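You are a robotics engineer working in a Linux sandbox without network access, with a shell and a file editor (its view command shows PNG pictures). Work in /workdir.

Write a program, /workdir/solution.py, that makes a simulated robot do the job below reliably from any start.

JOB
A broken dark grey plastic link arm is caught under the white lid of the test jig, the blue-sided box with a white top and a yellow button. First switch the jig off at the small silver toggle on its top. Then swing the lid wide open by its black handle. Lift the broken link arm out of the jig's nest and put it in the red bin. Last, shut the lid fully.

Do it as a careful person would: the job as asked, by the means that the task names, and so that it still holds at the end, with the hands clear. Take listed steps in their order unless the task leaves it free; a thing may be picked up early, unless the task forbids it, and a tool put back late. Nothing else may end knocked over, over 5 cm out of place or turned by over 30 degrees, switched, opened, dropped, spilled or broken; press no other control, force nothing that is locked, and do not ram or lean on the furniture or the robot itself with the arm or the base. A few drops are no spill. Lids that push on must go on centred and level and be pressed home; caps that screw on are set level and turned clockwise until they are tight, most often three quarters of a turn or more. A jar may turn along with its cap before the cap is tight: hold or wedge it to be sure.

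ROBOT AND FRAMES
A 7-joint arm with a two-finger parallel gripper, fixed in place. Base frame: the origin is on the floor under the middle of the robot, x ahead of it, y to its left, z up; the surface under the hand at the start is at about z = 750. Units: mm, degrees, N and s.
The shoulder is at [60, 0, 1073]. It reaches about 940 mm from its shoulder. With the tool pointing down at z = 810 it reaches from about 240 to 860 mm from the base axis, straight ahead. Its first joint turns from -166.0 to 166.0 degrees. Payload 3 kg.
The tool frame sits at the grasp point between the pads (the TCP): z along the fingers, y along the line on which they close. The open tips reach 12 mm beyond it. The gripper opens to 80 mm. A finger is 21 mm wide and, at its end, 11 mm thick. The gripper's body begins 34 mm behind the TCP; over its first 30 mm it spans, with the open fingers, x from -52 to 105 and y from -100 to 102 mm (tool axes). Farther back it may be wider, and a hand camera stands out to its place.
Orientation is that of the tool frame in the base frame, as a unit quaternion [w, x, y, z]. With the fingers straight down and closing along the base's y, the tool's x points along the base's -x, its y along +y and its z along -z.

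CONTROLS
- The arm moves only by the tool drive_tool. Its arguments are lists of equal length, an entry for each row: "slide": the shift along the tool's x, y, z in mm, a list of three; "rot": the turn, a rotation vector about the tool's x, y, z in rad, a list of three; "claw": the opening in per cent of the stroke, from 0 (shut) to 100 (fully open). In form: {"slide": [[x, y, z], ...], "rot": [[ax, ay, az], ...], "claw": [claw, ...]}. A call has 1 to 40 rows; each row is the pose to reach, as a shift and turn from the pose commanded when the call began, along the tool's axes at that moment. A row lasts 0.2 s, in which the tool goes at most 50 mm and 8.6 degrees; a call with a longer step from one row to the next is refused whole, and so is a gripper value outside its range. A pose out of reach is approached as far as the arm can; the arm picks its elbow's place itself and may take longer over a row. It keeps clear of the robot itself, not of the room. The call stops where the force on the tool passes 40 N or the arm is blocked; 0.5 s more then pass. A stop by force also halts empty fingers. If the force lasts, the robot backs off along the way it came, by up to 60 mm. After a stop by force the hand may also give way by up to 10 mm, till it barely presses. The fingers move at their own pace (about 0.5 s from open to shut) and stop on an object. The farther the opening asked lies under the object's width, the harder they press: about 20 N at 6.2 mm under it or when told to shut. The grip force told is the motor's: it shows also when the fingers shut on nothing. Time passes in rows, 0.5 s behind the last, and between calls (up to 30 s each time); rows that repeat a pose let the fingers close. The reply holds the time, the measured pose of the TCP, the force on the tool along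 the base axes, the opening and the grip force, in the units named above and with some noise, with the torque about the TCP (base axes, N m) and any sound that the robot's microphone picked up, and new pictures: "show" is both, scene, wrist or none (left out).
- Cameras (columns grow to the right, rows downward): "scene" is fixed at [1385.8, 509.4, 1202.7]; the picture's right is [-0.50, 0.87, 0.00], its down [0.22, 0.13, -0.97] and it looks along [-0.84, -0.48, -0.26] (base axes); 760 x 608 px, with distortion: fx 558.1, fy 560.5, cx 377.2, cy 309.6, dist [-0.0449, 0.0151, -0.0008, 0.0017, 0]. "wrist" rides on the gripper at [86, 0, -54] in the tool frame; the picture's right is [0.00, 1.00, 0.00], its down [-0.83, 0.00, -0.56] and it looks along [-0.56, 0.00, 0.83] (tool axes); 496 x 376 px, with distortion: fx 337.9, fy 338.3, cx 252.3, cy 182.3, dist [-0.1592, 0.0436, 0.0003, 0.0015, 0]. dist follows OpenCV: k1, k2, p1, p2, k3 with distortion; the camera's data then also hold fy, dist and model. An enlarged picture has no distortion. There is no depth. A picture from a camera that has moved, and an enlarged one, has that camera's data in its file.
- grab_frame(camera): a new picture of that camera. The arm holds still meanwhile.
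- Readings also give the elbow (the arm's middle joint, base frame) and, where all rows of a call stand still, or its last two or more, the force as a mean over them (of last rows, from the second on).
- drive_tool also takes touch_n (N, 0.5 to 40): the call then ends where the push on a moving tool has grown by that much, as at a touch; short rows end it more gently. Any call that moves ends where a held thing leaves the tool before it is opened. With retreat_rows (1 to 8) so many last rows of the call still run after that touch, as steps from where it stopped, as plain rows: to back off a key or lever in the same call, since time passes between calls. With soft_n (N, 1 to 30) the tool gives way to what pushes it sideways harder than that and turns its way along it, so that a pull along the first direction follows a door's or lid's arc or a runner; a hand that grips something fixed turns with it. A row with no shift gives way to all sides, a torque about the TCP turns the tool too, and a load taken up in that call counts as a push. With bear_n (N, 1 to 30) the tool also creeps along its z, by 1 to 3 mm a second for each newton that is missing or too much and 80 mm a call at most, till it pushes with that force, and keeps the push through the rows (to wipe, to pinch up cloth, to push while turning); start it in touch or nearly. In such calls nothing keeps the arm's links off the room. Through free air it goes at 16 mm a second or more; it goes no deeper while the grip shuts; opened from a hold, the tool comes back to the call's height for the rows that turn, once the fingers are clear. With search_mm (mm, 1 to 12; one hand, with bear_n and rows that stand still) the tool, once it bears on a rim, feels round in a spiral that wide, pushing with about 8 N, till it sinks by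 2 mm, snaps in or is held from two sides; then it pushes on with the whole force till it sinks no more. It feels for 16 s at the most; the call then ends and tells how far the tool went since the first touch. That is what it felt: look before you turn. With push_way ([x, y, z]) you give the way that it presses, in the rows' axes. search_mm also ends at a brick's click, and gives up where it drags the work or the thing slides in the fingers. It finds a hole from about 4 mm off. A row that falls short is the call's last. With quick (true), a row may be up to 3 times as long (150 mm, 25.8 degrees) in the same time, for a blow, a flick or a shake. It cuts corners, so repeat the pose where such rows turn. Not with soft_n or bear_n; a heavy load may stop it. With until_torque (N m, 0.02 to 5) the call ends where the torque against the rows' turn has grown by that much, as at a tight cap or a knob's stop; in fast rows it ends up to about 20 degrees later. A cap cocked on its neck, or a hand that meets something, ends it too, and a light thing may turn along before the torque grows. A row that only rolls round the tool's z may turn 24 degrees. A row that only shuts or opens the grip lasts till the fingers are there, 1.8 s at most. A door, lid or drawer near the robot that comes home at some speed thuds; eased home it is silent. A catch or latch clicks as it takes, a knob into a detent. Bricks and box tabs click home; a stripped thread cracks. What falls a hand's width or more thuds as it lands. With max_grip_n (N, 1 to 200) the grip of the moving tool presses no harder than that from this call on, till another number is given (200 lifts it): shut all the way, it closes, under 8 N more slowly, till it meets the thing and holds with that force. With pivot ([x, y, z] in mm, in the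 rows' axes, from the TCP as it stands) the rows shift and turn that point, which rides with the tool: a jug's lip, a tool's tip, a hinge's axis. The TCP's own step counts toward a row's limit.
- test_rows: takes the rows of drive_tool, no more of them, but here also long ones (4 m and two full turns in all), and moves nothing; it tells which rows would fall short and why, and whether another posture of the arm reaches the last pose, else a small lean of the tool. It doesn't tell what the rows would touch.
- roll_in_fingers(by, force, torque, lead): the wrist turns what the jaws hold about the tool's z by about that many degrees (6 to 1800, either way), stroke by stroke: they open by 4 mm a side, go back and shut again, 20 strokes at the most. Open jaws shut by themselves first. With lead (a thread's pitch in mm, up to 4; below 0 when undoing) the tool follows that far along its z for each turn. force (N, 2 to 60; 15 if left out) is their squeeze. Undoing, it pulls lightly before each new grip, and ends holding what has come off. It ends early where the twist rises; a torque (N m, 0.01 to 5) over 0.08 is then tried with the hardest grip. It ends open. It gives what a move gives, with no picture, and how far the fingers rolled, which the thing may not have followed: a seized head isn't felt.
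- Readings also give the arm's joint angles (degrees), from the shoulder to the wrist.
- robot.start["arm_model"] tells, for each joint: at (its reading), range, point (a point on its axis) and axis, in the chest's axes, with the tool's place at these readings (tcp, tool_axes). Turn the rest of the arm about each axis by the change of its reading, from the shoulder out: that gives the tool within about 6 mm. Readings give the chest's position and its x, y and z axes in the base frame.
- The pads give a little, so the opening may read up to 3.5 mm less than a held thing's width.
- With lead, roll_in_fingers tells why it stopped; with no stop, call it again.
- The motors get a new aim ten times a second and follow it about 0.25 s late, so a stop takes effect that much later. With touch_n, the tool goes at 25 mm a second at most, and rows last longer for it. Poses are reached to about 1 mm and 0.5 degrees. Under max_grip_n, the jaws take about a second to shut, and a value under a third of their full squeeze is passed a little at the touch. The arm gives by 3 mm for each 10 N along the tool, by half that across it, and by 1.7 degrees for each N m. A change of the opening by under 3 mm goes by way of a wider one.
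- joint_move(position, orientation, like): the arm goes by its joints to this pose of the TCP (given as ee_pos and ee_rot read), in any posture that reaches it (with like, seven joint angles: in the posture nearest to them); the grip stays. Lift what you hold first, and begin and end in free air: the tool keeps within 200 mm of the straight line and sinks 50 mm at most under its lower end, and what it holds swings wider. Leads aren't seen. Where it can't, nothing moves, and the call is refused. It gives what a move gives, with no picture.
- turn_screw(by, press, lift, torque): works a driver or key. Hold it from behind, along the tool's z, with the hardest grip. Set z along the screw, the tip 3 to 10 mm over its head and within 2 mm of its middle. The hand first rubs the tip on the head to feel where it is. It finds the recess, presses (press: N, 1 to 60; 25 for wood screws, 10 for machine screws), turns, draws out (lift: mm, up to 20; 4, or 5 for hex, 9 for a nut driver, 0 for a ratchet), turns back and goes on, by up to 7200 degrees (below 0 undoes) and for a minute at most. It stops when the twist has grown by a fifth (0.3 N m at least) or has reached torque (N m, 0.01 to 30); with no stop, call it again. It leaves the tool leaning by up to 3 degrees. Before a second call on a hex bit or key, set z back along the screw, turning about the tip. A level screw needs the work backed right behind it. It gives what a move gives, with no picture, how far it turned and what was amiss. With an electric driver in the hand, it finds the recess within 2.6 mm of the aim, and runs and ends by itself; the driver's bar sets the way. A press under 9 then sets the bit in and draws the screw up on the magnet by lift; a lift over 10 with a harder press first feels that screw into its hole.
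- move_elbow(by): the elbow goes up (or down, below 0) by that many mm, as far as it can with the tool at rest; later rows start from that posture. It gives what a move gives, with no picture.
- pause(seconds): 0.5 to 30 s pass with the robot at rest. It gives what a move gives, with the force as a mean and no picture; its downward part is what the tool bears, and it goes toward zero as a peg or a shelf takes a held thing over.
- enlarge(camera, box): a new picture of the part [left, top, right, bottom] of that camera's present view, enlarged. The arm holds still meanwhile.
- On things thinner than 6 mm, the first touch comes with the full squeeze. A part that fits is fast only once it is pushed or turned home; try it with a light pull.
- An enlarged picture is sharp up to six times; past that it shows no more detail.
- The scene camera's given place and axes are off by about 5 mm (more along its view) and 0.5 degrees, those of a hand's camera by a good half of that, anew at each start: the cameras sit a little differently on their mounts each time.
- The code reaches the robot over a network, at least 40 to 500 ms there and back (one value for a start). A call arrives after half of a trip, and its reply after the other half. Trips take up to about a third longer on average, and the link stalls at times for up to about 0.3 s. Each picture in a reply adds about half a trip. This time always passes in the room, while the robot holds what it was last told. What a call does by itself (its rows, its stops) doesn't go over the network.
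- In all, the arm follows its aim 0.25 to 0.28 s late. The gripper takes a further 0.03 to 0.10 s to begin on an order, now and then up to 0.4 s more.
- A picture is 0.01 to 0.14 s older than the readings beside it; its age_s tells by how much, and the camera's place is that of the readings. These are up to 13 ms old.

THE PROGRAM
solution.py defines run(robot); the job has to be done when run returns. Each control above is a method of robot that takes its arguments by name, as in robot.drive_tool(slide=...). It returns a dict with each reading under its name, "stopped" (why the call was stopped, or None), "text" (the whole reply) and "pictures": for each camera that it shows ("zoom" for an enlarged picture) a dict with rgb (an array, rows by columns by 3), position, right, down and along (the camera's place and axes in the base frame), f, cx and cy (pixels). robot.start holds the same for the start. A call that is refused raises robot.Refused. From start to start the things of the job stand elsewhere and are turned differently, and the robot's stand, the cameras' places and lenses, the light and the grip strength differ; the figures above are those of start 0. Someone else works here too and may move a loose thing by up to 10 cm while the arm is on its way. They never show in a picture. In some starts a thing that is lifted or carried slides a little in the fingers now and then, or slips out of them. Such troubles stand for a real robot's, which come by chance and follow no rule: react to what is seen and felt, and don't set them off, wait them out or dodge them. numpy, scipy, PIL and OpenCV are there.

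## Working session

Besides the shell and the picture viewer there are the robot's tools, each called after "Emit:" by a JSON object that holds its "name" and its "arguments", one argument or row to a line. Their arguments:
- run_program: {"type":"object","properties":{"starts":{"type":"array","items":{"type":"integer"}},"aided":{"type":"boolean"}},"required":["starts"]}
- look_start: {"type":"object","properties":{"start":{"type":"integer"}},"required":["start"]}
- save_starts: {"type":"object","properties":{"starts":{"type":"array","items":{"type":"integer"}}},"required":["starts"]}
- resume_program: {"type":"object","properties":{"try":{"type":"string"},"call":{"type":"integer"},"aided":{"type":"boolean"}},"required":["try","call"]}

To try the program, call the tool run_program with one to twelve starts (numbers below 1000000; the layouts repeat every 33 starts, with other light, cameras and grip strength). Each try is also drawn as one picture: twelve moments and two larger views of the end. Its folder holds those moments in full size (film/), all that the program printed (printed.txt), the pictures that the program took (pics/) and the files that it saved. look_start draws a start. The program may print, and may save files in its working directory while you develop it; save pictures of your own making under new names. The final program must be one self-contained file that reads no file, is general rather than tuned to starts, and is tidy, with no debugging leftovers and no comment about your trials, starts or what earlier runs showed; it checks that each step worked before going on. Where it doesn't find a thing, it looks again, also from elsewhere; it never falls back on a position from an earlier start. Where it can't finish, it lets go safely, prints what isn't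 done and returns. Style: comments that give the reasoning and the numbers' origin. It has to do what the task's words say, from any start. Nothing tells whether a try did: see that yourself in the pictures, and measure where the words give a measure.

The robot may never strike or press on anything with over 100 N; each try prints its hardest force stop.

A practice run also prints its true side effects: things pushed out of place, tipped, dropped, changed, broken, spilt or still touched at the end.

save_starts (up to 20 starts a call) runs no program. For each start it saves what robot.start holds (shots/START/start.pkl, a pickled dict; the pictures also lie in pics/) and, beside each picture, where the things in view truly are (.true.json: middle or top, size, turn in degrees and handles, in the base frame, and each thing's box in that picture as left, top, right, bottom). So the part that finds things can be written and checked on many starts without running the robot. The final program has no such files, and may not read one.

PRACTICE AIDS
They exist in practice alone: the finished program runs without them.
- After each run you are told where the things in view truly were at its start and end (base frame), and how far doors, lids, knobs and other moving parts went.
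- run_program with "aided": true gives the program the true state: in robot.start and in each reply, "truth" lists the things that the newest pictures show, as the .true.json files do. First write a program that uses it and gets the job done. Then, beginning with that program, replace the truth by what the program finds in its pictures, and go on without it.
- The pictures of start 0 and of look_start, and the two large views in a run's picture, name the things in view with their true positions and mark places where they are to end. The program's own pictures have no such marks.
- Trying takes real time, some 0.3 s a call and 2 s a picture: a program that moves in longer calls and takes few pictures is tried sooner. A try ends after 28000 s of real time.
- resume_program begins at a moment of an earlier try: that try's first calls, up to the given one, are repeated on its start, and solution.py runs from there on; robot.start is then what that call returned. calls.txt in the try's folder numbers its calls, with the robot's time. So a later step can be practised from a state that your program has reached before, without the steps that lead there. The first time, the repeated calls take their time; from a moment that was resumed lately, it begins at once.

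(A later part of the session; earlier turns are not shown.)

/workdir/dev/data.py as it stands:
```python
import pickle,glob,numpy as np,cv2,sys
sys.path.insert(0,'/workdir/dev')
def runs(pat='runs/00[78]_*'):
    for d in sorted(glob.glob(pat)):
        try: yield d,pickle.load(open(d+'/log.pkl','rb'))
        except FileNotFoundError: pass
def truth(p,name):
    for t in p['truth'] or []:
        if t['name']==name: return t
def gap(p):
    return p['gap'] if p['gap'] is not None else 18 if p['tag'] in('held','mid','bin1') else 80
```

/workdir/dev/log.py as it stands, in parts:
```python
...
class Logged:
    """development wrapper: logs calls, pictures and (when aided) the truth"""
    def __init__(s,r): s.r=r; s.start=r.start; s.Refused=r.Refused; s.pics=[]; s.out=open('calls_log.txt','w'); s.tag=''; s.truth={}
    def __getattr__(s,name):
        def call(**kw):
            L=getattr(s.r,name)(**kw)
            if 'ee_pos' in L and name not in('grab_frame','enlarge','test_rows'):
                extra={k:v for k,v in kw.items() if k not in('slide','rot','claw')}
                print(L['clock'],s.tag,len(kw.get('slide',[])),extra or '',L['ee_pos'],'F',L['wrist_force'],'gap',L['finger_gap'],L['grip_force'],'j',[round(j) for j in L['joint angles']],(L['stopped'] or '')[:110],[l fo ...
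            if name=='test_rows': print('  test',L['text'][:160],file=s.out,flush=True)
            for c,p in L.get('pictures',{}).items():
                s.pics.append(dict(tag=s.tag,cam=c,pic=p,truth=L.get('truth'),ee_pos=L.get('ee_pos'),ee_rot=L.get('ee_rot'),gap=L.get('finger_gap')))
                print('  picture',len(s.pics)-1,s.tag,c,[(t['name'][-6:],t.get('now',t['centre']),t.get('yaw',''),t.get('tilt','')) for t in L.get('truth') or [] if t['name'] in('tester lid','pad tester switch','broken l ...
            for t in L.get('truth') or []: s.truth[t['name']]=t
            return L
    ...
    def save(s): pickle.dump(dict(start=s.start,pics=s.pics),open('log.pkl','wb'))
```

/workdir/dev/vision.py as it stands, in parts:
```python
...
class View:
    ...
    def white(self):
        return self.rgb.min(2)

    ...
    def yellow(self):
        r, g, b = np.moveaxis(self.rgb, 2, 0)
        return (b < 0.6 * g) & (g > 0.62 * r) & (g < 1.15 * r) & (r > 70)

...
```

View /workdir/dev/t.jpg

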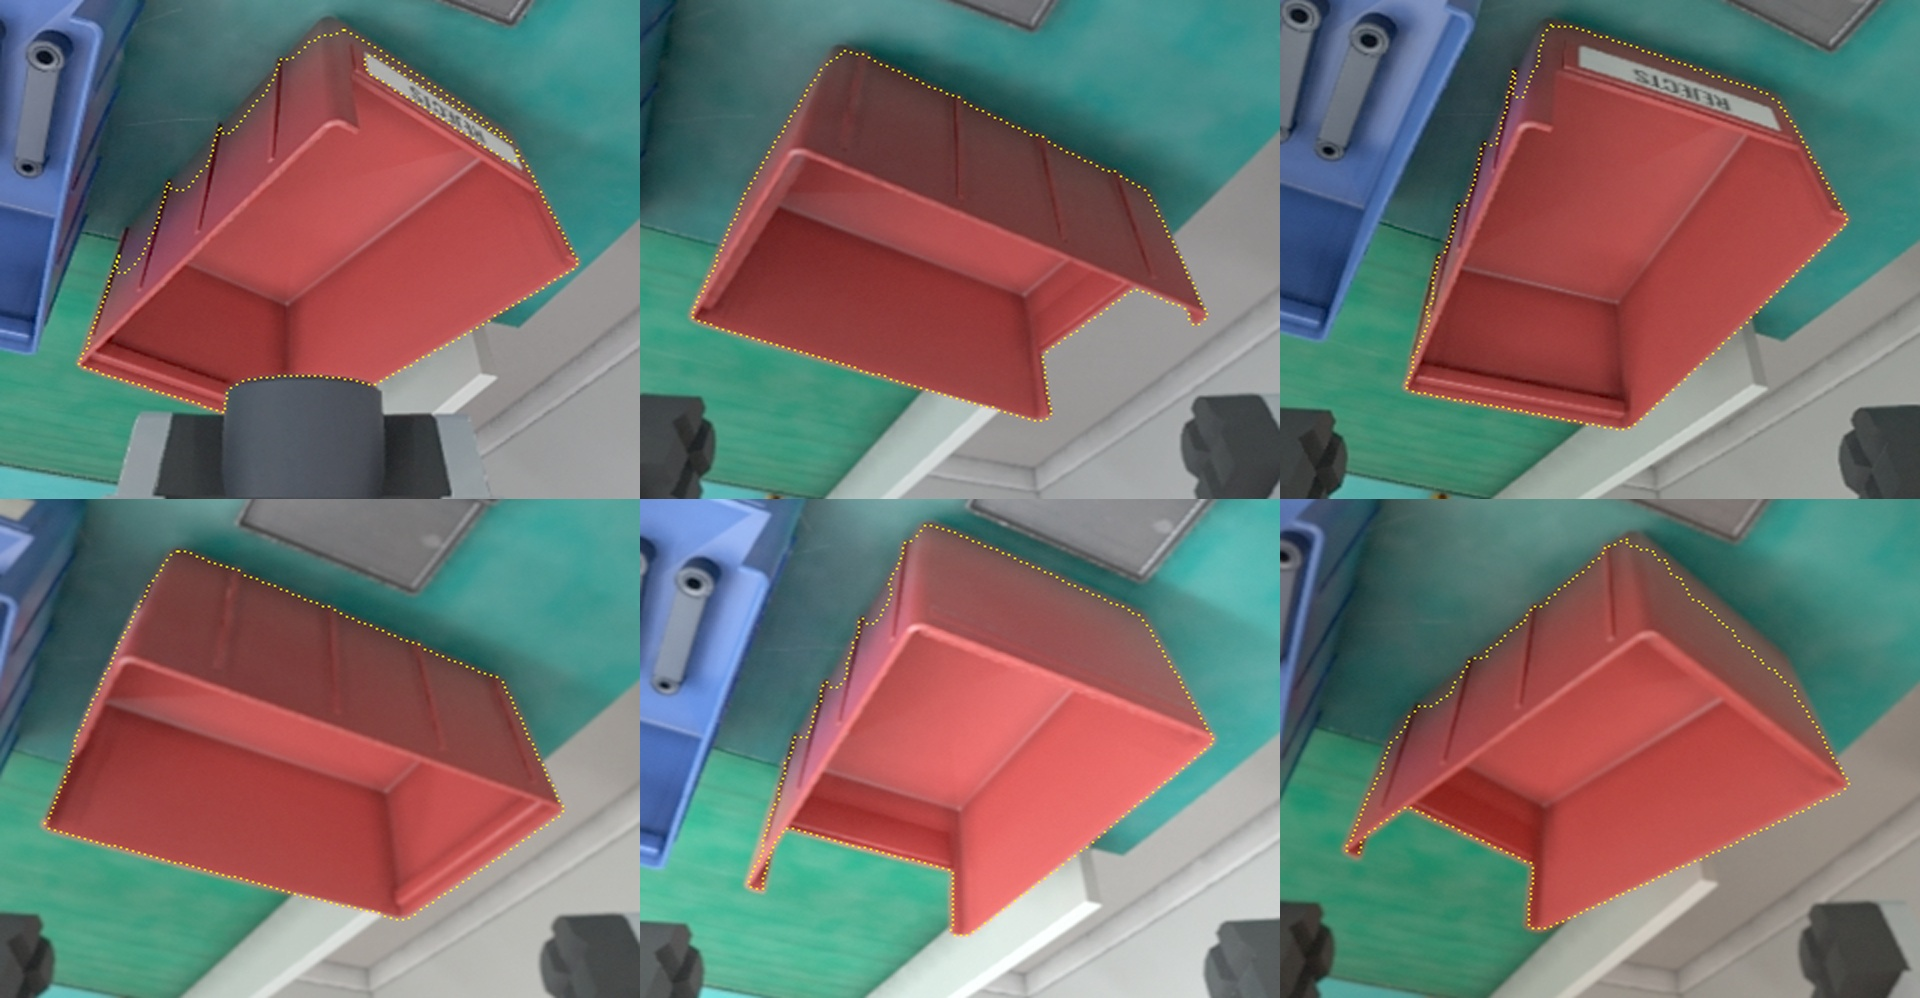

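```bash
cd /workdir; cat > dev/final.py <<'E'
"""Switch the test jig off, open its lid, put the broken link arm in the red bin, shut the lid.

Everything is found with the hand camera, by fitting the known shapes of the jig, the bin and the
link to its pictures. Every step is checked by eye or by feel, and repeated if it did not work.
Units are mm, degrees and N; places are in the base frame unless a comment says otherwise.
"""
import itertools

import cv2
import numpy as np
from scipy import ndimage, optimize
from scipy.spatial.transform import Rotation

X, Y, Z = np.eye(3)


class Unfinished(Exception):
    """A step cannot be done."""


class Slipped(Exception):
    """The link has left the fingers."""


# ---------------------------------------------------------------- geometry

def turn(axis, degrees):
    return Rotation.from_rotvec(np.radians(degrees) * np.asarray(axis, float)).as_matrix()


def angle_between(rot_a, rot_b):
    return np.degrees(Rotation.from_matrix(rot_a.T @ rot_b).magnitude())


def heading(vector):
    return np.degrees(np.arctan2(vector[1], vector[0]))


def box_points(xs, ys, zs, spacing=1000.0):
    """A grid that fills a box; without a spacing, just its corners."""
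    axes = [np.linspace(low, high, int((high - low) / spacing) + 2) for low, high in (xs, ys, zs)]
    return np.unique(list(itertools.product(*axes)), axis=0)


def within(points, area):
    (x0, x1), (y0, y1) = area
    return (x0 < points[..., 0]) & (points[..., 0] < x1) & (y0 < points[..., 1]) & (points[..., 1] < y1)


class Frame:
    """The place of an upright thing. Calling it takes the thing's own points to the base frame."""

    def __init__(self, origin, yaw):
        self.origin, self.yaw, self.axes = np.array(origin, float), yaw, turn(Z, yaw)

    def __call__(self, points):
        return self.origin + np.asarray(points, float) @ self.axes.T

    def local(self, points):
        return (points - self.origin) @ self.axes


# ---------------------------------------------------------------- the robot and the things

# From the robot's description.
BENCH_Z = 750.0
SHOULDER = np.array([60.0, 0.0, 1073.0])
DOWN = np.diag([-1.0, 1.0, -1.0])  # fingers straight down, camera on the robot's side
EYE, GAZE = np.array([86.0, 0.0, -54.0]), np.array([-0.562, 0.0, 0.827])  # hand camera, tool axes
HAND = np.vstack([  # points on the hand's outline, tool axes
    box_points((-11, 11), (-42, 42), (-34, 12), 14),  # fingers, half open
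    box_points((-25, 25), (-102, 102), (-34, -34), 12),  # palm
    box_points((-32, 32), (-102, 102), (-100, -100), 30),  # back of the body
    box_points((-53, -30), (-15, 15), (-86, -50), 30),  # block opposite the camera
    box_points((74, 108), (-14, 14), (-86, -52), 16),  # camera
    box_points((30, 74), (0, 0), (-78, -78), 12)])  # its bracket
REACH = 716.0  # of wrist_distance; the arm is stretched straight at 724

# The jig, as measured on it. The origin is on its white top under the middle of the hinge;
# x runs from the handle to the hinge and y along the hinge, away from the controls.
PLATE_Z = BENCH_Z + 35.0
PLATE = (-170, 5), (-135, 65)
DISPLAY = (-38, -13), (-130, -69)  # black, with READY in yellow while the jig is on
NEST = (-135, 25), (-55, 55)  # takes in the lid and all else that stands up round the nest
BUTTON, TOGGLE = np.array([-140.0, -103.0, 13.0]), np.array([-82.0, -103.0, 27.0])  # their tops
HINGE = np.array([0.0, 0.0, 15.0])
HANDLE = np.array([-108.7, 0.0, 31.4])  # middle of the 8 mm bar, from the hinge, lid shut
LID_LIP = np.array([-114.0, 0.0, 5.0])  # outer front edge of the 10 mm lid, likewise

LINK = box_points((-48, 48), (-9.5, 9.5), (-8, 8))  # 96 x 19 x 16 mm

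# The bin is 150 x 235 x 125 mm with a low front wall. Its outline is that of four convex parts.
# The foot is taken smaller, since the glossy walls mirror the bench there and do not look red.
BIN_HEIGHT = 125.0
BIN_FLOOR = (-71, 71), (-113, 113)
BIN_PARTS = [np.vstack([box_points((-68, 68), (-109, 109), (0, 0)), box_points(xs, ys, (top, top))])
             for xs, ys, top in (((-70, 70), (-115, 112), 66),)]
BIN_PARTS += [np.vstack([box_points(xs, ys, (0, 0)) * 0.925, box_points(xs, ys, (BIN_HEIGHT, BIN_HEIGHT))])
              for xs, ys in (((-74, 74), (112, 116)), ((-74, -70), (-119, 116)), ((70, 74), (-119, 116)))]


def bearing(point):
    return heading(point - SHOULDER)


def around(azimuth, radius, z):
    """A point given by its bearing and distance from the shoulder's axis."""
    return SHOULDER * [1, 1, 0] + turn(Z, azimuth) @ [radius, 0, z]


def attitude(yaw, lean=0.0, toward=0.0):
    """The hand turned by yaw about the vertical, its fingers then leant toward a heading."""
    return turn(turn(Z, toward) @ Y, -lean) @ turn(Z, yaw) @ DOWN


def yaw_and_tilt(pos, rot):
    """Splits an attitude up again, with the yaw unwrapped into the span of the last joint."""
    axis = np.cross(-Z, rot[:, 2])
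    tilt = axis / max(np.linalg.norm(axis), 1e-9) * np.arccos(np.clip(-rot[2, 2], -1, 1))
    yaw = heading(-(Rotation.from_rotvec(-tilt).as_matrix() @ rot)[:, 0])
    return (yaw - bearing(pos) + 135.0) % 360.0 - 135.0 + bearing(pos), tilt


def wrist_distance(pos, rot):
    """From shoulder to wrist centre, which the arm model puts 207 mm behind the TCP and 88 aside."""
    to_shoulder = SHOULDER - (pos - 207.0 * rot[:, 2])
    along = to_shoulder @ rot[:, 2]
    return np.hypot(along, np.sqrt((to_shoulder ** 2).sum(-1) - along ** 2) - 88.0)


def view_pose(target, rot, distance):
    return target - rot @ (EYE + distance * GAZE), rot


def release_pose(bin_, link):
    """The pose that holds the link (points in tool axes) lowest in the bin, 10 mm clear of the walls.

    The hand is wider than the bin and the bin is far off, so the fingers lean outward, and the
    camera, which that lean lifts only on the outer side, is turned to there.
    """
    outward, spots = bearing(bin_.origin), box_points((-60, 60), (-100, 100), (0, 0), 10.5)
    mouth = np.array([61, 94])  # half the opening, less the lip at the back and the clearance
    lowest, best = np.inf, None
    for spin, lean, aside in itertools.product(range(110, 186, 15), (10, 20, 30, 40), (-30, 0, 30)):
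        rot = attitude(outward + spin, lean, outward + aside)
        hand, held = HAND @ rot.T @ bin_.axes, link @ rot.T @ bin_.axes
        places = spots[(np.abs(spots[:, None, :2] + held[:, :2]) < mouth - 5).all((1, 2))]
        inside = (np.abs(places[:, None, :2] + hand[:, :2]) < mouth).all(2)
        height = (np.where(inside, 10, BIN_HEIGHT + 10) - hand[:, 2]).max(1, initial=0)
        height = np.maximum(height, 7 - held[:, 2].min())  # 3 mm over the 4 mm floor
        pos = bin_(places) + np.outer(height, Z)
        level = np.where(wrist_distance(pos, rot) < REACH - 10, height + held[:, 2].mean(), np.inf)
        if level.min(initial=np.inf) < lowest:
            lowest, best = level.min(), (pos[level.argmin()], rot)
    if best is None:
        raise Unfinished("the red bin is out of reach")
    return best


# ---------------------------------------------------------------- seeing

class View:
    """A picture of the hand camera. mount corrects its seat: a shift and a turn in its own axes."""

    def __init__(self, picture, gap, mount):
        self.rgb = picture["rgb"].astype(np.float32)
        self.white = self.rgb.min(2)  # high only on what is both bright and colourless
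        r, g, b = np.moveaxis(self.rgb, 2, 0)
        self.yellow = (b < 0.6 * g) & (g > 0.62 * r) & (g < 1.15 * r) & (r > 70)
        self.red = (r > 1.25 * np.maximum(g, b) + 3) & (g - b < 0.2 * (r - b))  # not brown or orange
        self.focus = np.array([picture["f"], picture["fy"]])
        self.middle = np.array([picture["cx"], picture["cy"]])
        self.dist = np.array(picture["dist"], float)
        self.given = np.array(picture["position"]), np.array([picture[k] for k in ("right", "down", "along")])
        self.remount(mount)
        # The fingers, and what is between them unless they are wide open, hide part of the picture.
        self.clear = np.ones(self.white.shape, np.uint8)
        inner = gap / 2 - 4 if gap > 70 else 0
        finger = np.vstack([box_points((-14, 14), (inner, gap / 2 + 15), (16, 16)),
                            box_points((-16, 16), (inner, gap / 2 + 34), (-25, -25))])
        for side in (-1, 1):
            corners = self.lens((finger * [1, side, 1] - EYE) @ np.array([Y, np.cross(GAZE, Y), GAZE]).T)
            cv2.fillConvexPoly(self.clear, cv2.convexHull(corners.astype(np.int32)), 0)

    def remount(self, mount):
        place, axes = self.given
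        self.place, self.axes = place + mount[:3] @ axes, turn(mount[3:], 1.0) @ axes

    def lens(self, local):
        x, y = np.moveaxis(local[..., :2] / np.maximum(local[..., 2:], 1e-3), -1, 0)
        k1, k2, p1, p2, k3 = self.dist
        r = np.minimum(x * x + y * y, 1.2)  # past the corners the polynomial may fold back
        gain = 1 + k1 * r + k2 * r ** 2 + k3 * r ** 3
        bent = [x * gain + 2 * p1 * x * y + p2 * (r + 2 * x * x), y * gain + p1 * (r + 2 * y * y) + 2 * p2 * x * y]
        return np.stack(bent, -1) * self.focus + self.middle

    def pixels(self, points):
        return self.lens((points - self.place) @ self.axes.T)

    def rays(self, pixels):
        """The pixels' directions in the camera's axes, scaled to a depth of 1."""
        matrix = np.vstack([np.c_[np.diag(self.focus), self.middle], Z])
        flat = cv2.undistortPoints(np.array(pixels, float).reshape(-1, 1, 2), matrix, self.dist)[:, 0]
        return np.c_[flat, np.ones(len(flat))]

    def at_height(self, pixels, z):
        rays = self.rays(pixels) @ self.axes
        return self.place + rays * (z - self.place[2]) / rays[:, 2:]

    def sample(self, image, points):
        """The image's values where these points show; NaN where they do not."""
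        where = np.moveaxis(self.pixels(points)[..., ::-1], -1, 0)
        return ndimage.map_coordinates(np.where(self.clear, image, np.nan), where, order=1, cval=np.nan)


def spot_jig(view):
    """Tries every yellow blob as the button, and turns the top's light and dark pattern round it."""
    grid = box_points((-185, 20), (-150, 80), (0, 0), 5.0)
    grid = grid[~within(grid, NEST)]
    light = within(grid, PLATE) & ~within(grid, DISPLAY) & (np.linalg.norm((grid - BUTTON)[:, :2], axis=1) > 12)
    _, _, stats, middles = cv2.connectedComponentsWithStats(view.yellow.astype(np.uint8))
    best, found = 0.6, None  # the jig correlates by about 0.8, other things by 0.4 at most
    for middle in middles[1:][stats[1:, cv2.CC_STAT_AREA] >= 25]:
        button = view.at_height(middle, PLATE_Z + BUTTON[2])[0]
        frames = [Frame(button - turn(Z, yaw) @ BUTTON, yaw) for yaw in range(-180, 180, 3)]
        for frame, seen in zip(frames, view.sample(view.white, np.array([f(grid) for f in frames]))):
            shown = np.isfinite(seen)
            score = np.corrcoef(seen[shown], light[shown])[0, 1] if shown.mean() > 0.7 else 0.0
            if score > best:
                best, found = score, frame
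    return found


def jig_edges():
    """Points on the edges of the white top and of the display, and their normals from light to dark."""
    points, normals = [], []
    for ((x0, x1), (y0, y1)), sign in ((PLATE, 1), (DISPLAY, -1)):
        xs, ys = (x0 + 4, x1 - 4), (y0 + 4, y1 - 4)
        for side, normal in ((((x0, x0), ys), -X), (((x1, x1), ys), X), ((xs, (y0, y0)), -Y), ((xs, (y1, y1)), Y)):
            line = box_points(*side, (0, 0), 4.0)
            line = line[~within(line, NEST)]
            points += list(line)
            normals += [sign * normal] * len(line)
    return np.array(points), np.array(normals)


def find_edges(view, jig, points, normals, reach):
    """Which of the edge points show within reach of where they should, and at which pixels."""
    steps = np.arange(-reach - 1, reach + 1.01, 0.2)
    profile = view.sample(view.white, jig(points[:, None] + steps[:, None] * normals[:, None]))
    fall, steps = np.nan_to_num(profile[:, :-10] - profile[:, 10:]), steps[5:-5]  # over 2 mm
    peak = fall.max(1)
    weight = (np.abs(steps - steps[fall.argmax(1), None]) < 1.5) * np.maximum(fall - 0.6 * peak[:, None], 0) + 1e-9
    offset = weight @ steps / weight.sum(1)
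    shown = np.isfinite(profile).all(1) & (peak > 0.2 * np.nan_to_num(profile).max())
    return shown, view.pixels(jig(points + offset[:, None] * normals)[shown])


def fit_jig(views, jig):
    """Fits the jig's place and the camera's seat together; returns both, or None if they fit badly.

    The camera is off by more than the handle allows. That error turns with the hand and the jig
    does not, so pictures from several sides tell the two apart.
    """
    points, normals = jig_edges()
    spread = np.array([1, 3, 3, 6, 0.3, 0.3, 0.3])  # of the top's height and, as stated, of the seat

    def place(state):
        for view in views:
            view.remount(state[4:])
        return Frame(state[:3], state[3])

    def misfit(state):
        frame = place(state)
        return np.concatenate([((frame.local(view.at_height(pixels, state[2])) - points[shown]) * normals[shown]).sum(1)
                               for view, (shown, pixels) in zip(views, marks)])

    def cost(state):
        soft = 0.15 * reach  # larger misfits are other edges, and count less
        return np.r_[soft * np.arcsinh(misfit(state) / soft) / 1.5, np.r_[state[2] - PLATE_Z, state[4:]] / spread]

    state = np.r_[jig.origin, jig.yaw, np.zeros(6)]
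    for reach in (12.0, 5.0, 2.0):
        marks = [find_edges(view, place(state), points, normals, reach) for view in views]
        if min(shown.mean() for shown, _ in marks) < 0.3:
            return None
        state = optimize.least_squares(cost, state).x
    if (np.abs(misfit(state)) < 0.7).sum() < 0.6 * len(points) * len(views):
        return None
    return place(state), state[4:]


def display_is_dark(view, jig):
    """READY covers a good tenth of the display; the lettering is all that is bright in red there."""
    (x0, x1), (y0, y1) = DISPLAY
    inside = view.sample(view.rgb[..., 0], jig(box_points((x0 + 4, x1 - 4), (y0 + 4, y1 - 4), (0, 0), 1.0)))
    return np.isfinite(inside).all() and (inside > 0.45 * top_colour(view, jig)[0]).mean() < 0.02


def top_colour(view, jig):
    """The colour of the jig's white top, which gives the camera's colour cast."""
    points = jig(box_points((-120, -50), (-130, -65), (0, 0), 8.0))
    return np.array([np.nanmedian(view.sample(view.rgb[..., k], points)) for k in range(3)])


def lid_angle(view, jig, upright):
    """The lid's angle, or None if it does not show.

    A low lid is measured by its handle, a black stripe on white. The handle of an upright one has
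    a dark background, so there the lid's white end is used, with the dark gap and handle beside it.
    """
    angles = np.arange(60, 112, 0.25) if upright else np.arange(-6, 70, 0.25)
    swings = np.array([turn(Y, angle) for angle in angles])

    def line(point):
        return jig(HINGE + (swings @ point)[:, None] + np.outer(np.arange(-22, 23, 4), Y))

    def shade(points):
        return np.log(view.sample(view.white, points) + 20).mean(1)

    bar = line(HANDLE)
    if upright:
        end, inner, outer, gap = (shade(line(LID_LIP + offset * Z)) for offset in (-4, -0.7, 0.7, 5))
        score = 0.5 * (end - np.maximum(gap, shade(bar))) + inner - outer
    else:
        aside = np.cross(bar - view.place, jig.axes[:, 1])
        aside /= np.linalg.norm(aside, axis=2, keepdims=True)
        across = [shade(bar + offset * aside) for offset in (-5.5, -3, -1.5, 0, 1.5, 3, 5.5)]
        score = np.minimum(across[0], across[-1]) - np.mean(across[1:-1], 0)
    score = np.nan_to_num(score)
    return angles[score.argmax()] if score.max() > 0.5 else None  # log contrast; about 1 on the lid


def beyond_bin(view, bin_, rays):
    """How many pixels outside the bin's outline these rays pass."""
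    distances = []
    for part in BIN_PARTS:
        local = (bin_(part) - view.place) @ view.axes.T
        corners = local[:, :2] / np.maximum(local[:, 2:], 10.0)
        hull = corners[cv2.convexHull(corners.astype(np.float32), returnPoints=False)[:, 0]]
        normals = (np.roll(hull, -1, 0) - hull)[:, ::-1] * [1, -1]
        normals /= np.linalg.norm(normals, axis=1, keepdims=True)
        distances.append((rays[:, :2] @ normals.T - (hull * normals).sum(1)).max(1))
    return np.min(distances, 0) * view.focus[0]


def spot_bin(view, guess=None):
    """Fits the bin's outline to each large red patch, from all sides or from a guess of its place."""
    mask = cv2.morphologyEx(view.red * view.clear, cv2.MORPH_CLOSE, np.ones((5, 5), np.uint8))
    free = cv2.erode(view.clear, np.ones((9, 9), np.uint8), borderValue=0)  # off the border and fingers
    probes = np.argwhere(view.clear[::6, ::6])[:, ::-1] * 6
    best, found = 0.85, None  # overlap of outline and patch

    def place(state):
        return Frame([state[0], state[1], BENCH_Z], state[2])

    for contour in cv2.findContours(mask, cv2.RETR_EXTERNAL, cv2.CHAIN_APPROX_NONE)[0]:
        rim = contour[::4, 0]
        rim = rim[free[rim[:, 1], rim[:, 0]] > 0]
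        if cv2.contourArea(contour) < 2500 or len(rim) < 30:
            continue
        rays = view.rays(rim)
        patch = cv2.drawContours(np.zeros_like(mask), [contour], 0, 1, -1)[probes[:, 1], probes[:, 0]] > 0
        x, y, _ = view.at_height(probes[patch], BENCH_Z + BIN_HEIGHT / 2).mean(0)
        # What a near picture leaves open, such as a shift along two long walls, stays as guessed.
        seeds = [[*guess.origin[:2], guess.yaw]] if guess else [[x, y, yaw] for yaw in range(0, 360, 45)]
        for seed in seeds:
            fit = optimize.least_squares(
                lambda state: np.r_[beyond_bin(view, place(state), rays), (state - seed) * (0.5 if guess else 0.0)],
                seed, loss="soft_l1", f_scale=2.0, max_nfev=25, xtol=1e-4)
            covered = beyond_bin(view, place(fit.x), view.rays(probes)) < 0
            overlap = (covered & patch).sum() / (covered | patch).sum()
            if overlap > best:
                best, found = overlap, place(fit.x)
    return found


def link_likeness(view, white):
    """How well each pixel matches the link's bluish grey: once for a dim, once for a bright picture."""
    rgb = (view.rgb + 4) / (white / white[1])
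    tint = np.log(rgb[..., [0, 2]] / rgb[..., 1:2]) - [-0.04, 0.08]  # its red and blue against green
    grey = np.exp(-0.5 * ((tint / [0.15, 0.12]) ** 2).sum(2)) * np.clip(rgb[..., 1] / 20 - 1, 0, 1)
    return [grey * np.clip((1.15 - rgb[..., 1] / limit) / 0.3, 0, 1) for limit in (95, 160)]


def link_scores(view, likeness, grid, step):
    """For each grid point: likeness of a link-sized bar there, less that of its flanks and ends."""
    def mean(seen, length, width, along=0.0, across=0.0):
        size = [2 * int(side / step / 2) + 1 for side in (length, width)]
        return np.roll(ndimage.uniform_filter(seen, size), (round(along / step), round(across / step)), (0, 1))

    scores = []
    for image in likeness:
        seen = np.nan_to_num(view.sample(image, grid))
        flanks = np.maximum(mean(seen, 94, 6, 0, 13), mean(seen, 94, 6, 0, -13))
        scores.append(mean(seen, 94, 15) - flanks - 0.15 * (mean(seen, 6, 15, 52) + mean(seen, 6, 15, -52)))
    return np.max(scores, 0)


def spot_link(view, white, centre, radius, earlier=()):
    """The link's place on the level of centre, or None. What earlier views show too is another link."""
    likeness = {v: link_likeness(v, white) for v in (view, *earlier)}
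    link = Frame(centre, 0.0)
    for reach, step, turns, others in ((radius, 2.5, range(-90, 90, 6), earlier), (6, 1.0, range(-5, 6), ())):
        span = np.arange(-reach - 56, reach + 56.1, step)
        cells = np.stack(np.meshgrid(span, span, 0.0, indexing="ij"), -1)[:, :, 0]
        near = np.linalg.norm(cells, axis=2) <= reach
        best, frames, link = 0.4, [Frame(link.origin, link.yaw + by) for by in turns], None  # a link gives 0.7
        for frame in frames:
            grid = frame(cells)
            score = link_scores(view, likeness[view], grid, step) * near
            for old in others if score.max() > best else ():
                score *= ndimage.maximum_filter(link_scores(old, likeness[old], grid, step), 7) < 0.3
            if score.max() > best:
                best, link = score.max(), Frame(grid.reshape(-1, 3)[score.argmax()], frame.yaw)
        if link is None:
            break
    return link


# ---------------------------------------------------------------- moving

class Arm:
    """Moves in the base frame. Rows count from the commanded pose, which is not told, so it is kept here."""

    def __init__(self, robot):
        self.robot, self.reply, self.claw = robot, robot.start, 100.0
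        self.pos, self.rot = self.measured()

    def measured(self):
        w, x, y, z = self.reply["ee_rot"]
        return np.array(self.reply["ee_pos"], float), Rotation.from_quat([x, y, z, w]).as_matrix()

    @property
    def gap(self):
        return self.reply["finger_gap"]

    def follow(self, poses, opening=None, **guards):
        """Goes through the poses, one to a row; tells whether it got to the end."""
        if opening is not None:
            self.claw = opening / 0.8
        for first in range(0, len(poses), 40):
            part = poses[first:first + 40]
            self.reply = self.robot.drive_tool(
                slide=[(self.rot.T @ (p - self.pos)).tolist() for p, _ in part],
                rot=[Rotation.from_matrix(self.rot.T @ r).as_rotvec().tolist() for _, r in part],
                claw=[self.claw] * len(part), **guards)
            pos, rot = self.measured()
            cut = self.reply["stopped"] or ("out of reach" in self.reply["text"] and np.linalg.norm(pos - part[-1][0]) > 5)
            self.pos, self.rot = nearest_on([(self.pos, self.rot)] + part, pos, rot) if cut else part[-1]
            # A loaded arm gives way; a free one stands where it is told, to 1 mm and 0.5 degrees.
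            if np.linalg.norm(self.reply["wrist_force"]) < 3.0:
                if np.linalg.norm(pos - self.pos) > 2.5:
                    self.pos = pos
                if angle_between(rot, self.rot) > 1.0:
                    self.rot = rot
            if cut:
                return False
        return True

    def line(self, pos, rot=None, speed=150.0):
        """A straight way that starts and ends softly; at its fastest, 45 mm or 7.5 degrees a row."""
        rot = self.rot if rot is None else rot
        (yaw0, tilt0), (yaw1, tilt1) = yaw_and_tilt(self.pos, self.rot), yaw_and_tilt(pos, rot)
        swing = abs(yaw1 - yaw0) + np.degrees(np.linalg.norm(tilt1 - tilt0))
        count = int(max(np.linalg.norm(pos - self.pos) / (0.2 * speed), swing / 5.0)) + 1
        t = np.arange(1, count + 1) / count
        return [(self.pos + s * (pos - self.pos),
                 Rotation.from_rotvec(tilt0 + s * (tilt1 - tilt0)).as_matrix() @ attitude(yaw0 + s * (yaw1 - yaw0)))
                for s in t * t * (3 - 2 * t)]

    def move(self, pos, rot=None, speed=150.0, opening=None):
        """A move through free air, with a last row to settle in."""
        way = self.line(pos, rot, speed)
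        if not self.follow(way + way[-1:], opening):
            raise Unfinished("a move was cut short: " + (self.reply["stopped"] or "out of reach"))

    def feel(self, pos, force):
        """A slow move that ends at a touch; tells whether it got there."""
        return self.follow(self.line(pos, speed=20.0), touch_n=force)

    def fingers(self, opening, **guards):
        self.follow([(self.pos, self.rot)] * 2, opening, **guards)

    def withdraw(self, distance):
        self.follow(self.line(self.pos - distance * self.rot[:, 2], speed=50.0))

    def rise(self, z, opening=None):
        self.move(np.array([*self.pos[:2], max(z, self.pos[2])]), speed=100.0, opening=opening)

    def raise_elbow(self):
        """The elbow drifts sideways on long ways, toward the joints' limits and the bench."""
        self.reply = self.robot.move_elbow(by=150)


def nearest_on(way, pos, rot):
    """The pose on a way of poses that is nearest to this one: a stopped call's aim lies there."""
    fine = [(p0 + share * (p1 - p0), r0 @ turn(Rotation.from_matrix(r0.T @ r1).as_rotvec(degrees=True), share))
            for (p0, r0), (p1, r1) in zip(way, way[1:]) for share in np.linspace(0, 1, 25)]
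    return min(fine, key=lambda pose: np.linalg.norm(pose[0] - pos) + 100 * np.linalg.norm(pose[1] - rot))


# ---------------------------------------------------------------- the job

SIDEWAYS = attitude(90)  # in the jig's frame: fingers close along its x, camera over the controls
CLEAR_Z = 985.0  # a TCP this high takes the link over the bins, and the hand over the open lid


class Job:
    def __init__(self, robot):
        self.robot, self.arm = robot, Arm(robot)
        self.mount = np.zeros(6)
        self.jig = self.bin = self.white = None
        self.earlier = []  # views of the bench from before the link was taken out
        self.lid = 0.0  # its angle, as last seen or felt
        self.held = None  # the link's corners in tool axes, while it is in the fingers

    # ---- looking

    def look(self, *pose):
        if pose:
            self.arm.move(*pose, opening=80 if self.held is None else None)
        return View(self.robot.grab_frame(camera="wrist")["pictures"]["wrist"], self.arm.gap, self.mount)

    def look_at_jig(self, point, rot, distance):
        return self.look(*view_pose(self.jig(point), self.jig.axes @ rot, distance))

    def look_down(self, target, distance):
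        """Looks from straight above or nearly so (the camera squints by 34 degrees), turning least."""
        now = yaw_and_tilt(self.arm.pos, self.arm.rot)[0]
        yaws = sorted(bearing(target) + np.array([0, 80, 160]), key=lambda yaw: abs(yaw - now))
        for lean, yaw in itertools.product((34, 42, 25, 50), yaws):
            pose = view_pose(target, attitude(yaw, lean, yaw + 180), distance)
            if 260 < wrist_distance(*pose) < REACH - 10:
                return self.look(*pose)
        return None

    def survey(self):
        """Sweeps the bench for the jig and the bin; if need be again, wider and from elsewhere."""
        sweep = [(azimuth, 420, 5) for azimuth in (-42, -5, 30)]
        sweep += [(azimuth, 340, -10) for azimuth in (65, 100, 65, 30, -5, -42, -78, -110)]
        for azimuth, radius, lean in sweep:
            view = self.look(around(azimuth, radius, 1150), attitude(azimuth, lean, azimuth))
            self.earlier.append(view)
            self.jig = self.jig or spot_jig(view)
            if len(self.earlier) >= 3:
                self.bin = self.bin or self.confirm_bin()
                if self.jig and self.bin:
                    return self.measure_jig()
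        raise Unfinished("the red bin was not found" if self.jig else "the jig was not found")

    def confirm_bin(self):
        """A bin at a picture's edge is placed badly, so it is looked at again in the middle of one."""
        rough = spot_bin(self.earlier[-1]) or spot_bin(self.earlier[-2])
        if rough is None:
            return None
        outward = bearing(rough.origin)
        self.earlier.append(self.look(*view_pose(rough([0, 0, 60]), attitude(outward, 5, outward), 400)))
        return spot_bin(self.earlier[-1])

    def measure_jig(self):
        middle = [-82, -35, 0]
        self.travel(self.jig.origin)
        for distance in (290, 340, 260):
            views = [self.look_at_jig(middle, attitude(yaw, lean, yaw + 180), distance)
                     for yaw, lean in ((-40, 12), (25, 12), (90, 20))]
            fitted = fit_jig(views, spot_jig(views[1]) or self.jig)
            if fitted:
                self.jig, self.mount = fitted
                self.white = top_colour(views[-1], self.jig)
                for view in self.earlier:
                    view.remount(self.mount)
                self.lid = lid_angle(views[1], self.jig, upright=False) or 0.0
                return
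        raise Unfinished("the jig could not be measured")

    def travel(self, goal):
        """Goes most of the way toward a thing, high up and inside the tall things at the back."""
        azimuth = (bearing(self.arm.pos) + 2 * bearing(goal)) / 3
        yaw = np.clip(yaw_and_tilt(self.arm.pos, self.arm.rot)[0], azimuth, azimuth + 120)
        self.arm.move(around(azimuth, 480, 1060), attitude(yaw))
        self.arm.raise_elbow()

    def look_at_lid(self):
        """Measures the lid: a low one from the front, an upright one from above."""
        for upright, distance in itertools.chain.from_iterable(
                ((self.lid > 60, d), (self.lid <= 60, d)) for d in (250, 300)):
            if upright:
                view = self.look_at_jig([-40, 20, 60], turn(X, -25) @ SIDEWAYS, distance)
            else:
                view = self.look_at_jig([-82, -35, 0], DOWN, distance + 40)
            angle = lid_angle(view, self.jig, upright)
            if angle is not None:
                self.lid = angle
                return view
        raise Unfinished("the lid's handle was not found")

    # ---- the toggle

    def switch_off(self):
        """Pushes the toggle's tip from ON to OFF with the shut fingers, till the display is dark."""
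        arm = self.arm
        # Leant so that the fingers' sloping side stays off the lever, and the palm off button and lid.
        rot = self.jig.axes @ turn(X, -7) @ turn(Y, -17) @ SIDEWAYS

        def at(x, z):
            return self.jig([TOGGLE[0] + x, TOGGLE[1] - 2, z])

        for force in (6, 9, 12):
            arm.move(at(38, 75), rot, opening=0)
            if arm.feel(at(38, 27), 5):
                # The tip rises as the lever comes upright. It then snaps over and is followed to its stop.
                way = zip((34, 30, 26, 23, 20, 17, 14, 11), (27, 27, 27, 28, 29, 29.5, 30, 30))
                if arm.follow([(at(x, z), rot) for x, z in way], touch_n=15):
                    arm.follow([(at(x, 29.5), rot) for x in range(10, -2, -1)], touch_n=force)
                arm.move(arm.pos + self.jig.axes @ [8, 0, 4])
            arm.rise(self.jig.origin[2] + 110)
            if display_is_dark(self.look_at_jig([-82, -35, 0], turn(X, -20) @ SIDEWAYS, 290), self.jig):
                return
        raise Unfinished("the display is still lit")

    # ---- the lid

    def handle_pose(self, angle, wide, lean, shallow=0.0):
        """The hand on the handle. The round bar rolls between the pads, so the hand stays near upright:
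        it tips only so far as to stand along the open lid, and leans along the bar to gain reach."""
        share = angle / wide
        rot = self.jig.axes @ turn(Y, (wide - 88) * share) @ turn(X, -20 - (lean - 20) * share) @ SIDEWAYS
        # The bar lies 7 mm behind the fingertips, which keeps these off the lid.
        return self.jig(HINGE + turn(Y, angle) @ (HANDLE + 5 * Y)) - (5 + shallow) * rot[:, 2], rot

    def widest(self):
        """The widest lid angle in reach, 2 degrees short of the stop at best, and the lean it takes."""
        for wide, lean in ((103, 25), (103, 30), (103, 35), (101, 37), (99, 39), (97, 40), (95, 40), (92, 40)):
            if wrist_distance(*self.handle_pose(wide, wide, lean)) < REACH:
                return wide, lean
        raise Unfinished("the open lid would be out of reach")

    def grip_handle(self):
        """Takes the handle lightly; returns how much shallower than meant, or None if it missed."""
        arm = self.arm
        pos, rot = self.handle_pose(self.lid, *self.widest())
        arm.move(pos - 45 * rot[:, 2], rot, opening=20)
        deep = arm.feel(pos, 4)
        arm.fingers(0, max_grip_n=10)
        if not deep and arm.gap > 5:
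            # An open finger meets an upright lid's edge. Now centred on the bar, it can pass nearly shut.
            arm.fingers(11.5)
            arm.feel(pos + 0.7 * (rot @ Y) * np.sign((rot @ Y) @ self.jig.axes[:, 0]), 4)
            arm.fingers(0)
        if 5 < arm.gap < 12:
            return float(np.clip((pos - arm.pos) @ rot[:, 2], 0, 8))
        arm.fingers(20)
        arm.withdraw(50)
        return None

    def swing(self, goal, shallow, step, force):
        """Leads the gripped handle along its arc, up to the goal or to a push of this force."""
        angles = np.linspace(self.lid, goal, int(abs(goal - self.lid) / step) + 2)[1:]
        done = self.arm.follow([self.handle_pose(a, *self.widest(), shallow) for a in angles], touch_n=force)
        pos, rot = self.arm.measured()
        x, _, z = self.jig.local(pos + (5 + shallow) * rot[:, 2]) - HINGE
        self.lid = heading([-x, z]) - heading([-HANDLE[0], HANDLE[2]])
        return done

    def release_handle(self):
        self.arm.fingers(11.5 if self.lid > 60 else 22)  # opened wider, a finger would push an upright lid
        self.arm.withdraw(50)

    def open_lid(self):
        for _ in range(4):
            shallow = self.grip_handle()
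            if shallow is not None:
                self.swing(self.widest()[0], shallow, step=2.5, force=20)
                self.release_handle()
            self.look_at_lid()
            if self.lid > 88:
                return
        raise Unfinished(f"the lid stands at {self.lid:.0f} degrees")

    def shut_lid(self):
        self.travel(self.jig.origin)
        self.look_at_lid()
        for _ in range(4):
            shallow = self.grip_handle()
            if shallow is not None:
                if self.lid < 5 or self.swing(4, shallow, step=2.5, force=20):
                    # Eased home and aimed past shut, so that the stop ends the move. Friction may end it early.
                    for _ in range(3):
                        if self.swing(-5, shallow, step=0.5, force=6) or self.lid < 1:
                            break
                self.release_handle()
            view = self.look_at_lid()
            if self.lid < 1.5:
                if not display_is_dark(view, self.jig):
                    raise Unfinished("the display is lit again")
                return
        raise Unfinished(f"the lid stands at {self.lid:.0f} degrees")

    # ---- the link

    def bin_link(self):
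        # Pictures see the link's outline about 11 mm above what it lies on.
        nest = self.jig([-77, 0, 11])
        link = spot_link(self.look(), self.white, nest, 70) or self.search_link(nest)
        for attempt in range(8):
            if link is None:
                raise Unfinished("the link was not found")
            if within(self.bin.local(link.origin), BIN_FLOOR):
                return
            try:
                if self.pick_link(link, attempt):
                    self.carry_link()
                    self.lay_link_in_bin()
                    link = spot_link(self.look(), self.white, self.bin([0, 0, 14]), 130, self.earlier)
                    link = link or self.search_link(self.bin.origin)
                else:
                    link = self.search_link(link.origin)
            except Slipped:
                self.held = None
                link = self.search_link(self.arm.pos)
        if link is None or not within(self.bin.local(link.origin), BIN_FLOOR):
            raise Unfinished("the link could not be brought to the bin")

    def search_link(self, near):
        """Looks for the link at a place, then round it, and measures it from straight above."""
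        self.arm.rise(CLEAR_Z, opening=80)
        spots = [(0, 0), (0, -200), (150, 0), (0, 200), (-150, 0)]
        for x, y in spots:
            target = np.array([near[0] + x, near[1] + y, BENCH_Z + 11])
            view = self.look_down(target, 390)
            for level in (BENCH_Z + 11, PLATE_Z + 11) if view else ():
                link = spot_link(view, self.white, np.array([*target[:2], level]), 260, self.earlier)
                if link:
                    on_jig = within(self.jig.local(link.origin), PLATE)
                    centre = np.array([*link.origin[:2], (self.jig.origin[2] if on_jig else BENCH_Z) + 11])
                    close = self.look_down(centre, 310)
                    link = close and spot_link(close, self.white, centre, 50)
                    if link:
                        return link
        return None

    def grasps(self, link):
        """Ways to take the link across its width that keep the hand off the jig's controls."""
        yaw = (link.yaw - bearing(link.origin) + 90) % 180 - 90 + bearing(link.origin)
        # Out of the nest it is taken at its near end with leaning fingers, so that it will hang down
        # into the bin. Elsewhere that lean would bring the camera down on the bench.
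        nested = within(self.jig.local(link.origin), NEST) and abs((yaw - self.jig.yaw + 180) % 360 - 180) < 20
        found = []
        for offset, lean in ((31, 30), (20, 20), (0, 0)) if nested else ((25, 0), (-25, 0), (0, 0)):
            rot = attitude(yaw, lean, yaw)
            tip = 12 * np.cos(np.radians(lean)) + 10.5 * np.sin(np.radians(lean))  # its lowest corner
            pos = link.origin + turn(Z, yaw) @ [-offset, 0, tip + 2 - 11]
            hand = self.jig.local(pos + HAND @ rot.T)
            if not any(((np.linalg.norm((hand - top)[:, :2], axis=1) < 20) & (hand[:, 2] < top[2] + 4)).any()
                       for top in (BUTTON, TOGGLE)) and wrist_distance(pos, rot) < REACH:
                found.append((pos, rot))
        return found

    def pick_link(self, link, attempt):
        """Comes down by touch, as the link may lie on something, and tells by the gap whether it has it."""
        arm, grasps = self.arm, self.grasps(link)
        if not grasps:
            raise Unfinished("the link lies where the hand cannot take it")
        pos, rot = grasps[self.misses % len(grasps)]
        arm.move(np.array([*pos[:2], 940.0]), rot, opening=40)
        if not arm.feel(pos, 4):
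            arm.move(arm.pos + 1.5 * Z)
        if arm.pos[2] < pos[2] + 40:
            arm.fingers(0, max_grip_n=200)
            if 12 < arm.gap < 22:  # 16 or 19 mm, less what the pads give
                self.held = (link(LINK - 3 * Z) - pos) @ rot
                return True
            arm.fingers(40)
        self.misses += 1
        return False

    def holding(self, action, *args, **more):
        """Runs a move with the link in the fingers, and notices if it is gone."""
        try:
            return action(*args, **more)
        finally:
            if self.arm.gap < 10:
                raise Slipped

    def carry_link(self):
        """Carries the link along the free front of the bench, where it could be picked up again, and
        no higher than it must to pass the 103 mm tray. Past the tray the hand turns for the bin."""
        arm, goal = self.arm, bearing(self.bin.origin)
        self.holding(arm.move, arm.pos + 60 * Z, speed=60.0)
        if within(self.jig.local(arm.pos), PLATE):
            self.holding(arm.move, self.jig([-285, 0, 135]), self.jig.axes @ DOWN)
        else:
            self.holding(arm.rise, 920.0)
        side = np.sign(goal - bearing(self.jig.origin))
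        if side * (goal - bearing(arm.pos)) > 35:
            self.holding(arm.move, around(goal - 25 * side, 325, 920), DOWN)
        radius = max(350.0, np.linalg.norm((arm.pos - SHOULDER)[:2])) if abs(goal - bearing(arm.pos)) < 15 else 350.0
        self.holding(arm.move, around(goal, radius, CLEAR_Z), attitude(goal + 150))

    def lay_link_in_bin(self):
        arm = self.arm
        for _ in range(5):
            pos, rot = release_pose(self.bin, self.held)
            self.holding(arm.move, np.array([*pos[:2], CLEAR_Z]), rot)
            seen = spot_bin(self.look(), self.bin)  # it may have been moved meanwhile
            if seen and np.linalg.norm(seen.origin - self.bin.origin) < 15:
                self.bin = seen
                pos, rot = release_pose(self.bin, self.held)
                lowest = np.vstack([self.held, HAND]) @ rot[2]
                over = np.array([*pos[:2], BENCH_Z + BIN_HEIGHT + 20 - lowest.min()])
                self.holding(arm.move, over, rot)
                # A link that has slid in the fingers meets the floor a little early; more is the rim.
                if self.holding(arm.feel, pos, 4) or arm.pos[2] < pos[2] + 30:
                    arm.fingers(40)
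                    self.held = None
                    arm.rise(CLEAR_Z)
                    arm.fingers(80)
                    return
                self.holding(arm.rise, CLEAR_Z)
            view = self.holding(self.look_down, self.bin([0, 0, 60]), 380)
            self.bin = (view and spot_bin(view)) or self.bin
        raise Unfinished("the link could not be lowered into the bin")

    # ---- giving up

    def let_go(self):
        """Sets down what is held on the free front of the bench, opens, and draws the hand clear."""
        arm = self.arm
        if self.held is not None and arm.gap > 10:
            arm.rise(CLEAR_Z)
            arm.move(around(bearing(arm.pos), 325, CLEAR_Z), attitude(bearing(arm.pos)))
            arm.feel(np.array([*arm.pos[:2], BENCH_Z + 14]), 4)
        arm.fingers(min(arm.gap + 4, 80))
        arm.withdraw(50)
        arm.rise(CLEAR_Z, opening=80)


def run(robot):
    job = Job(robot)
    steps = [("find the jig and the red bin", job.survey), ("switch the jig off", job.switch_off),
             ("open the lid", job.open_lid), ("put the link in the red bin", job.bin_link),
             ("shut the lid", job.shut_lid)]
    for index, (_, step) in enumerate(steps):
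        try:
            step()
        except Exception as trouble:  # whatever it is, the hand must not be left on anything
            print(f"Stopped: {trouble}. Not done: {', '.join(name for name, _ in steps[index:])}.")
            try:
                job.let_go()
            except (Unfinished, robot.Refused) as further:
                print(f"The hand could not be drawn clear: {further}.")
            return
    print("Done: the jig is off, the link is in the red bin and the lid is shut.")
E
sed -i 's|        self.held = None  # the link.s corners in tool axes, while it is in the fingers|&\n        self.misses = 0  # grasps that failed; each one is followed by another way to take the link|' dev/final.py
cat > dev/wrap.py <<'E'


# ---- development wrapper
import traceback
_run=run
def _trace(cls,names):
    for n in names:
        def make(f,n):
            def g(self,*a,**k):
                r=self.robot; old=r.tag; r.tag=n
                try:
                    out=f(self,*a,**k)
                    if n not in('look_down',): print('  #',n,'->',_fmt(out),'lid',round(self.lid,1),'jig',_fmt(self.jig),'bin',_fmt(self.bin),file=r.out,flush=True)
                    return out
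                except Exception as e:
                    if not isinstance(e,(Unfinished,Slipped)): traceback.print_exc()
                    print('  # raise',n,repr(e),file=r.out,flush=True)
                    if n in('carry_link','lay_link_in_bin'): print('raise',n,repr(e),self.arm.pos.round(),self.arm.reply['clock'])
                    raise
                finally: r.tag=old
            return g
        setattr(cls,n,make(getattr(cls,n),n))
def _fmt(o):
    return (o.origin.round(1).tolist(),round(float(o.yaw),1)) if isinstance(o,Frame) else '' if isinstance(o,View) else o
_trace(Job,'survey confirm_bin measure_jig look_at_lid switch_off grip_handle swing open_lid shut_lid bin_link search_link pick_link carry_link lay_link_in_bin let_go'.split())
def run(robot):
    r=Logged(robot)
    try: _run(r)
    finally: r.save()
E
cat > dev/build.sh <<'E'
cd /workdir; cat dev/final.py dev/log.py dev/wrap.py $1 > solution.py; python3 -m py_compile solution.py && rm -rf __pycache__
E
sed -i "s/if 'ee_pos' in L and name not in/if 'finger_gap' in L: s.gap=L['finger_gap']\n            if 'ee_pos' in L and name not in/; s/gap=L.get('finger_gap')/gap=s.gap/; s/s.tag=''; s.truth={}/s.tag=''; s.truth={}; s.gap=80/" dev/log.py
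sh dev/build.sh
cat > dev/t_all.py <<'E'
import sys,time; sys.path.insert(0,'dev')
from data import *; from final import *
np.set_printoptions(precision=1,suppress=True,linewidth=200)
for d,L in runs('runs/008*'):
    P={p['tag']:p for p in L['pics'] if p['cam']=='wrist'}
    H=[truth(p,'tester lid') for p in L['pics'] if truth(p,'tester lid')][0]['pivot']; O=np.array(H)-[0,0,15]
    V=lambda t,m=np.zeros(6):View(P[t]['pic'],gap(P[t]),m)
    jig,m=fit_jig([V(t) for t in ('jig0','jig1','jig2')],spot_jig(V('jig0')))
    print(d,jig.origin-O,[(t,bool(display_is_dark(V(t,m),jig))) for t in('jig0','jig2','off','shut')])
    print('   ',[(t,truth(P[t],'tester lid')['now'],lid_angle(V(t,m),jig,False),lid_angle(V(t,m),jig,True)) for t in('jig0','jig1','jig2','open','nest','shut')])
    T=truth(P['bin0'],'reject bin'); b=spot_bin(V('bin0')); b1=spot_bin(V('bin1',m),b)
    print('   bin',b.origin-T['centre'],round(b.yaw-T['yaw'],1),b1.origin-T['centre'],round(b1.yaw-T['yaw'],1))
    w=top_colour(V('jig2',m),jig); l=spot_link(V('open',m),w,jig([-77,0,11]),70); print('   link',l.origin-O,l.yaw,spot_link(V('open2',m),w,jig([-77,0,11]),70))
    class J: pass
    j=Job.__new__(Job); j.jig=jig
    for link in (l,Frame([400,0,761],0)):
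      for pos,rot in j.grasps(link):
        held=(link(LINK-3*Z)-pos)@rot; t0=time.time(); p,R=release_pose(b1,held); print('      low',((p+held@R.T)[:,2].min()-754).round(),'mid',((p+held@R.T)[:,2].mean()-762).round(),end='')
    print()
E
python3 dev/t_all.py
```

```text
runs/008_start0 [-0.5  0.8  0.6] [('jig0', False), ('jig2', False), ('off', True), ('shut', True)]
    [('jig0', 11.8, np.float64(11.25), None), ('jig1', 11.8, np.float64(11.25), None), ('jig2', 11.8, np.float64(11.5), None), ('open', 100.4, None, np.float64(100.75)), ('nest', 100.4, None, None), ('shut', -0.0, np.float64(-0.25), np.float64(70.75))]
   bin [ -1.2  -0.3 -62. ] 0.1 [  1.4   4.  -62. ] 0.7
   link [-80.5   5.9  11.6] -1.0 None
      low 12.0 mid 46.0      low 16.0 mid 47.0      low 65.0 mid 77.0      low 30.0 mid 51.0      low 78.0 mid 84.0      low 65.0 mid 77.0
runs/008_start12 [-0.6  1.5  0.7] [('jig0', False), ('jig2', False), ('off', True), ('shut', True)]
    [('jig0', 11.8, np.float64(11.5), None), ('jig1', 11.8, np.float64(11.5), None), ('jig2', 11.8, np.float64(11.5), None), ('open', 101.6, None, np.float64(102.0)), ('nest', 101.6, None, None), ('shut', -0.0, np.float64(0.0), np.float64(69.5))]
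   bin [ -4.1   0.4 -62. ] 359.4 [ -3.9   0.3 -62. ] 359.6
   link [-79.5   6.4  11.7] -1.0 None
      low 39.0 mid 73.0      low 54.0 mid 83.0      low 81.0 mid 97.0      low 70.0 mid 93.0      low 85.0 mid 94.0      low 81.0 mid 97.0
runs/008_start3 [ 0.6 -1.6  1. ] [('jig0', False), ('jig2', False), ('off', True), ('shut', True)]
    [('jig0', 11.8, np.float64(11.5), None), ('jig1', 11.8, np.float64(11.5), None), ('jig2', 11.8, np.float64(10.25), None), ('open', 102.1, None, np.float64(102.5)), ('nest', 102.1, None, None), ('shut', 9.7, np.float64(9.75), None)]
   bin [  0.   -5.3 -62. ] -0.1 [  1.3  -1.4 -62. ] -0.1
   link [-78.4   4.5  12. ] -1.0 None
      low 13.0 mid 44.0      low 16.0 mid 47.0      low 68.0 mid 72.0      low 30.0 mid 51.0      low 72.0 mid 78.0      low 68.0 mid 72.0
runs/008_start4 [-0.9 -0.2  1. ] [('jig0', False), ('jig2', False), ('off', True), ('shut', True)]
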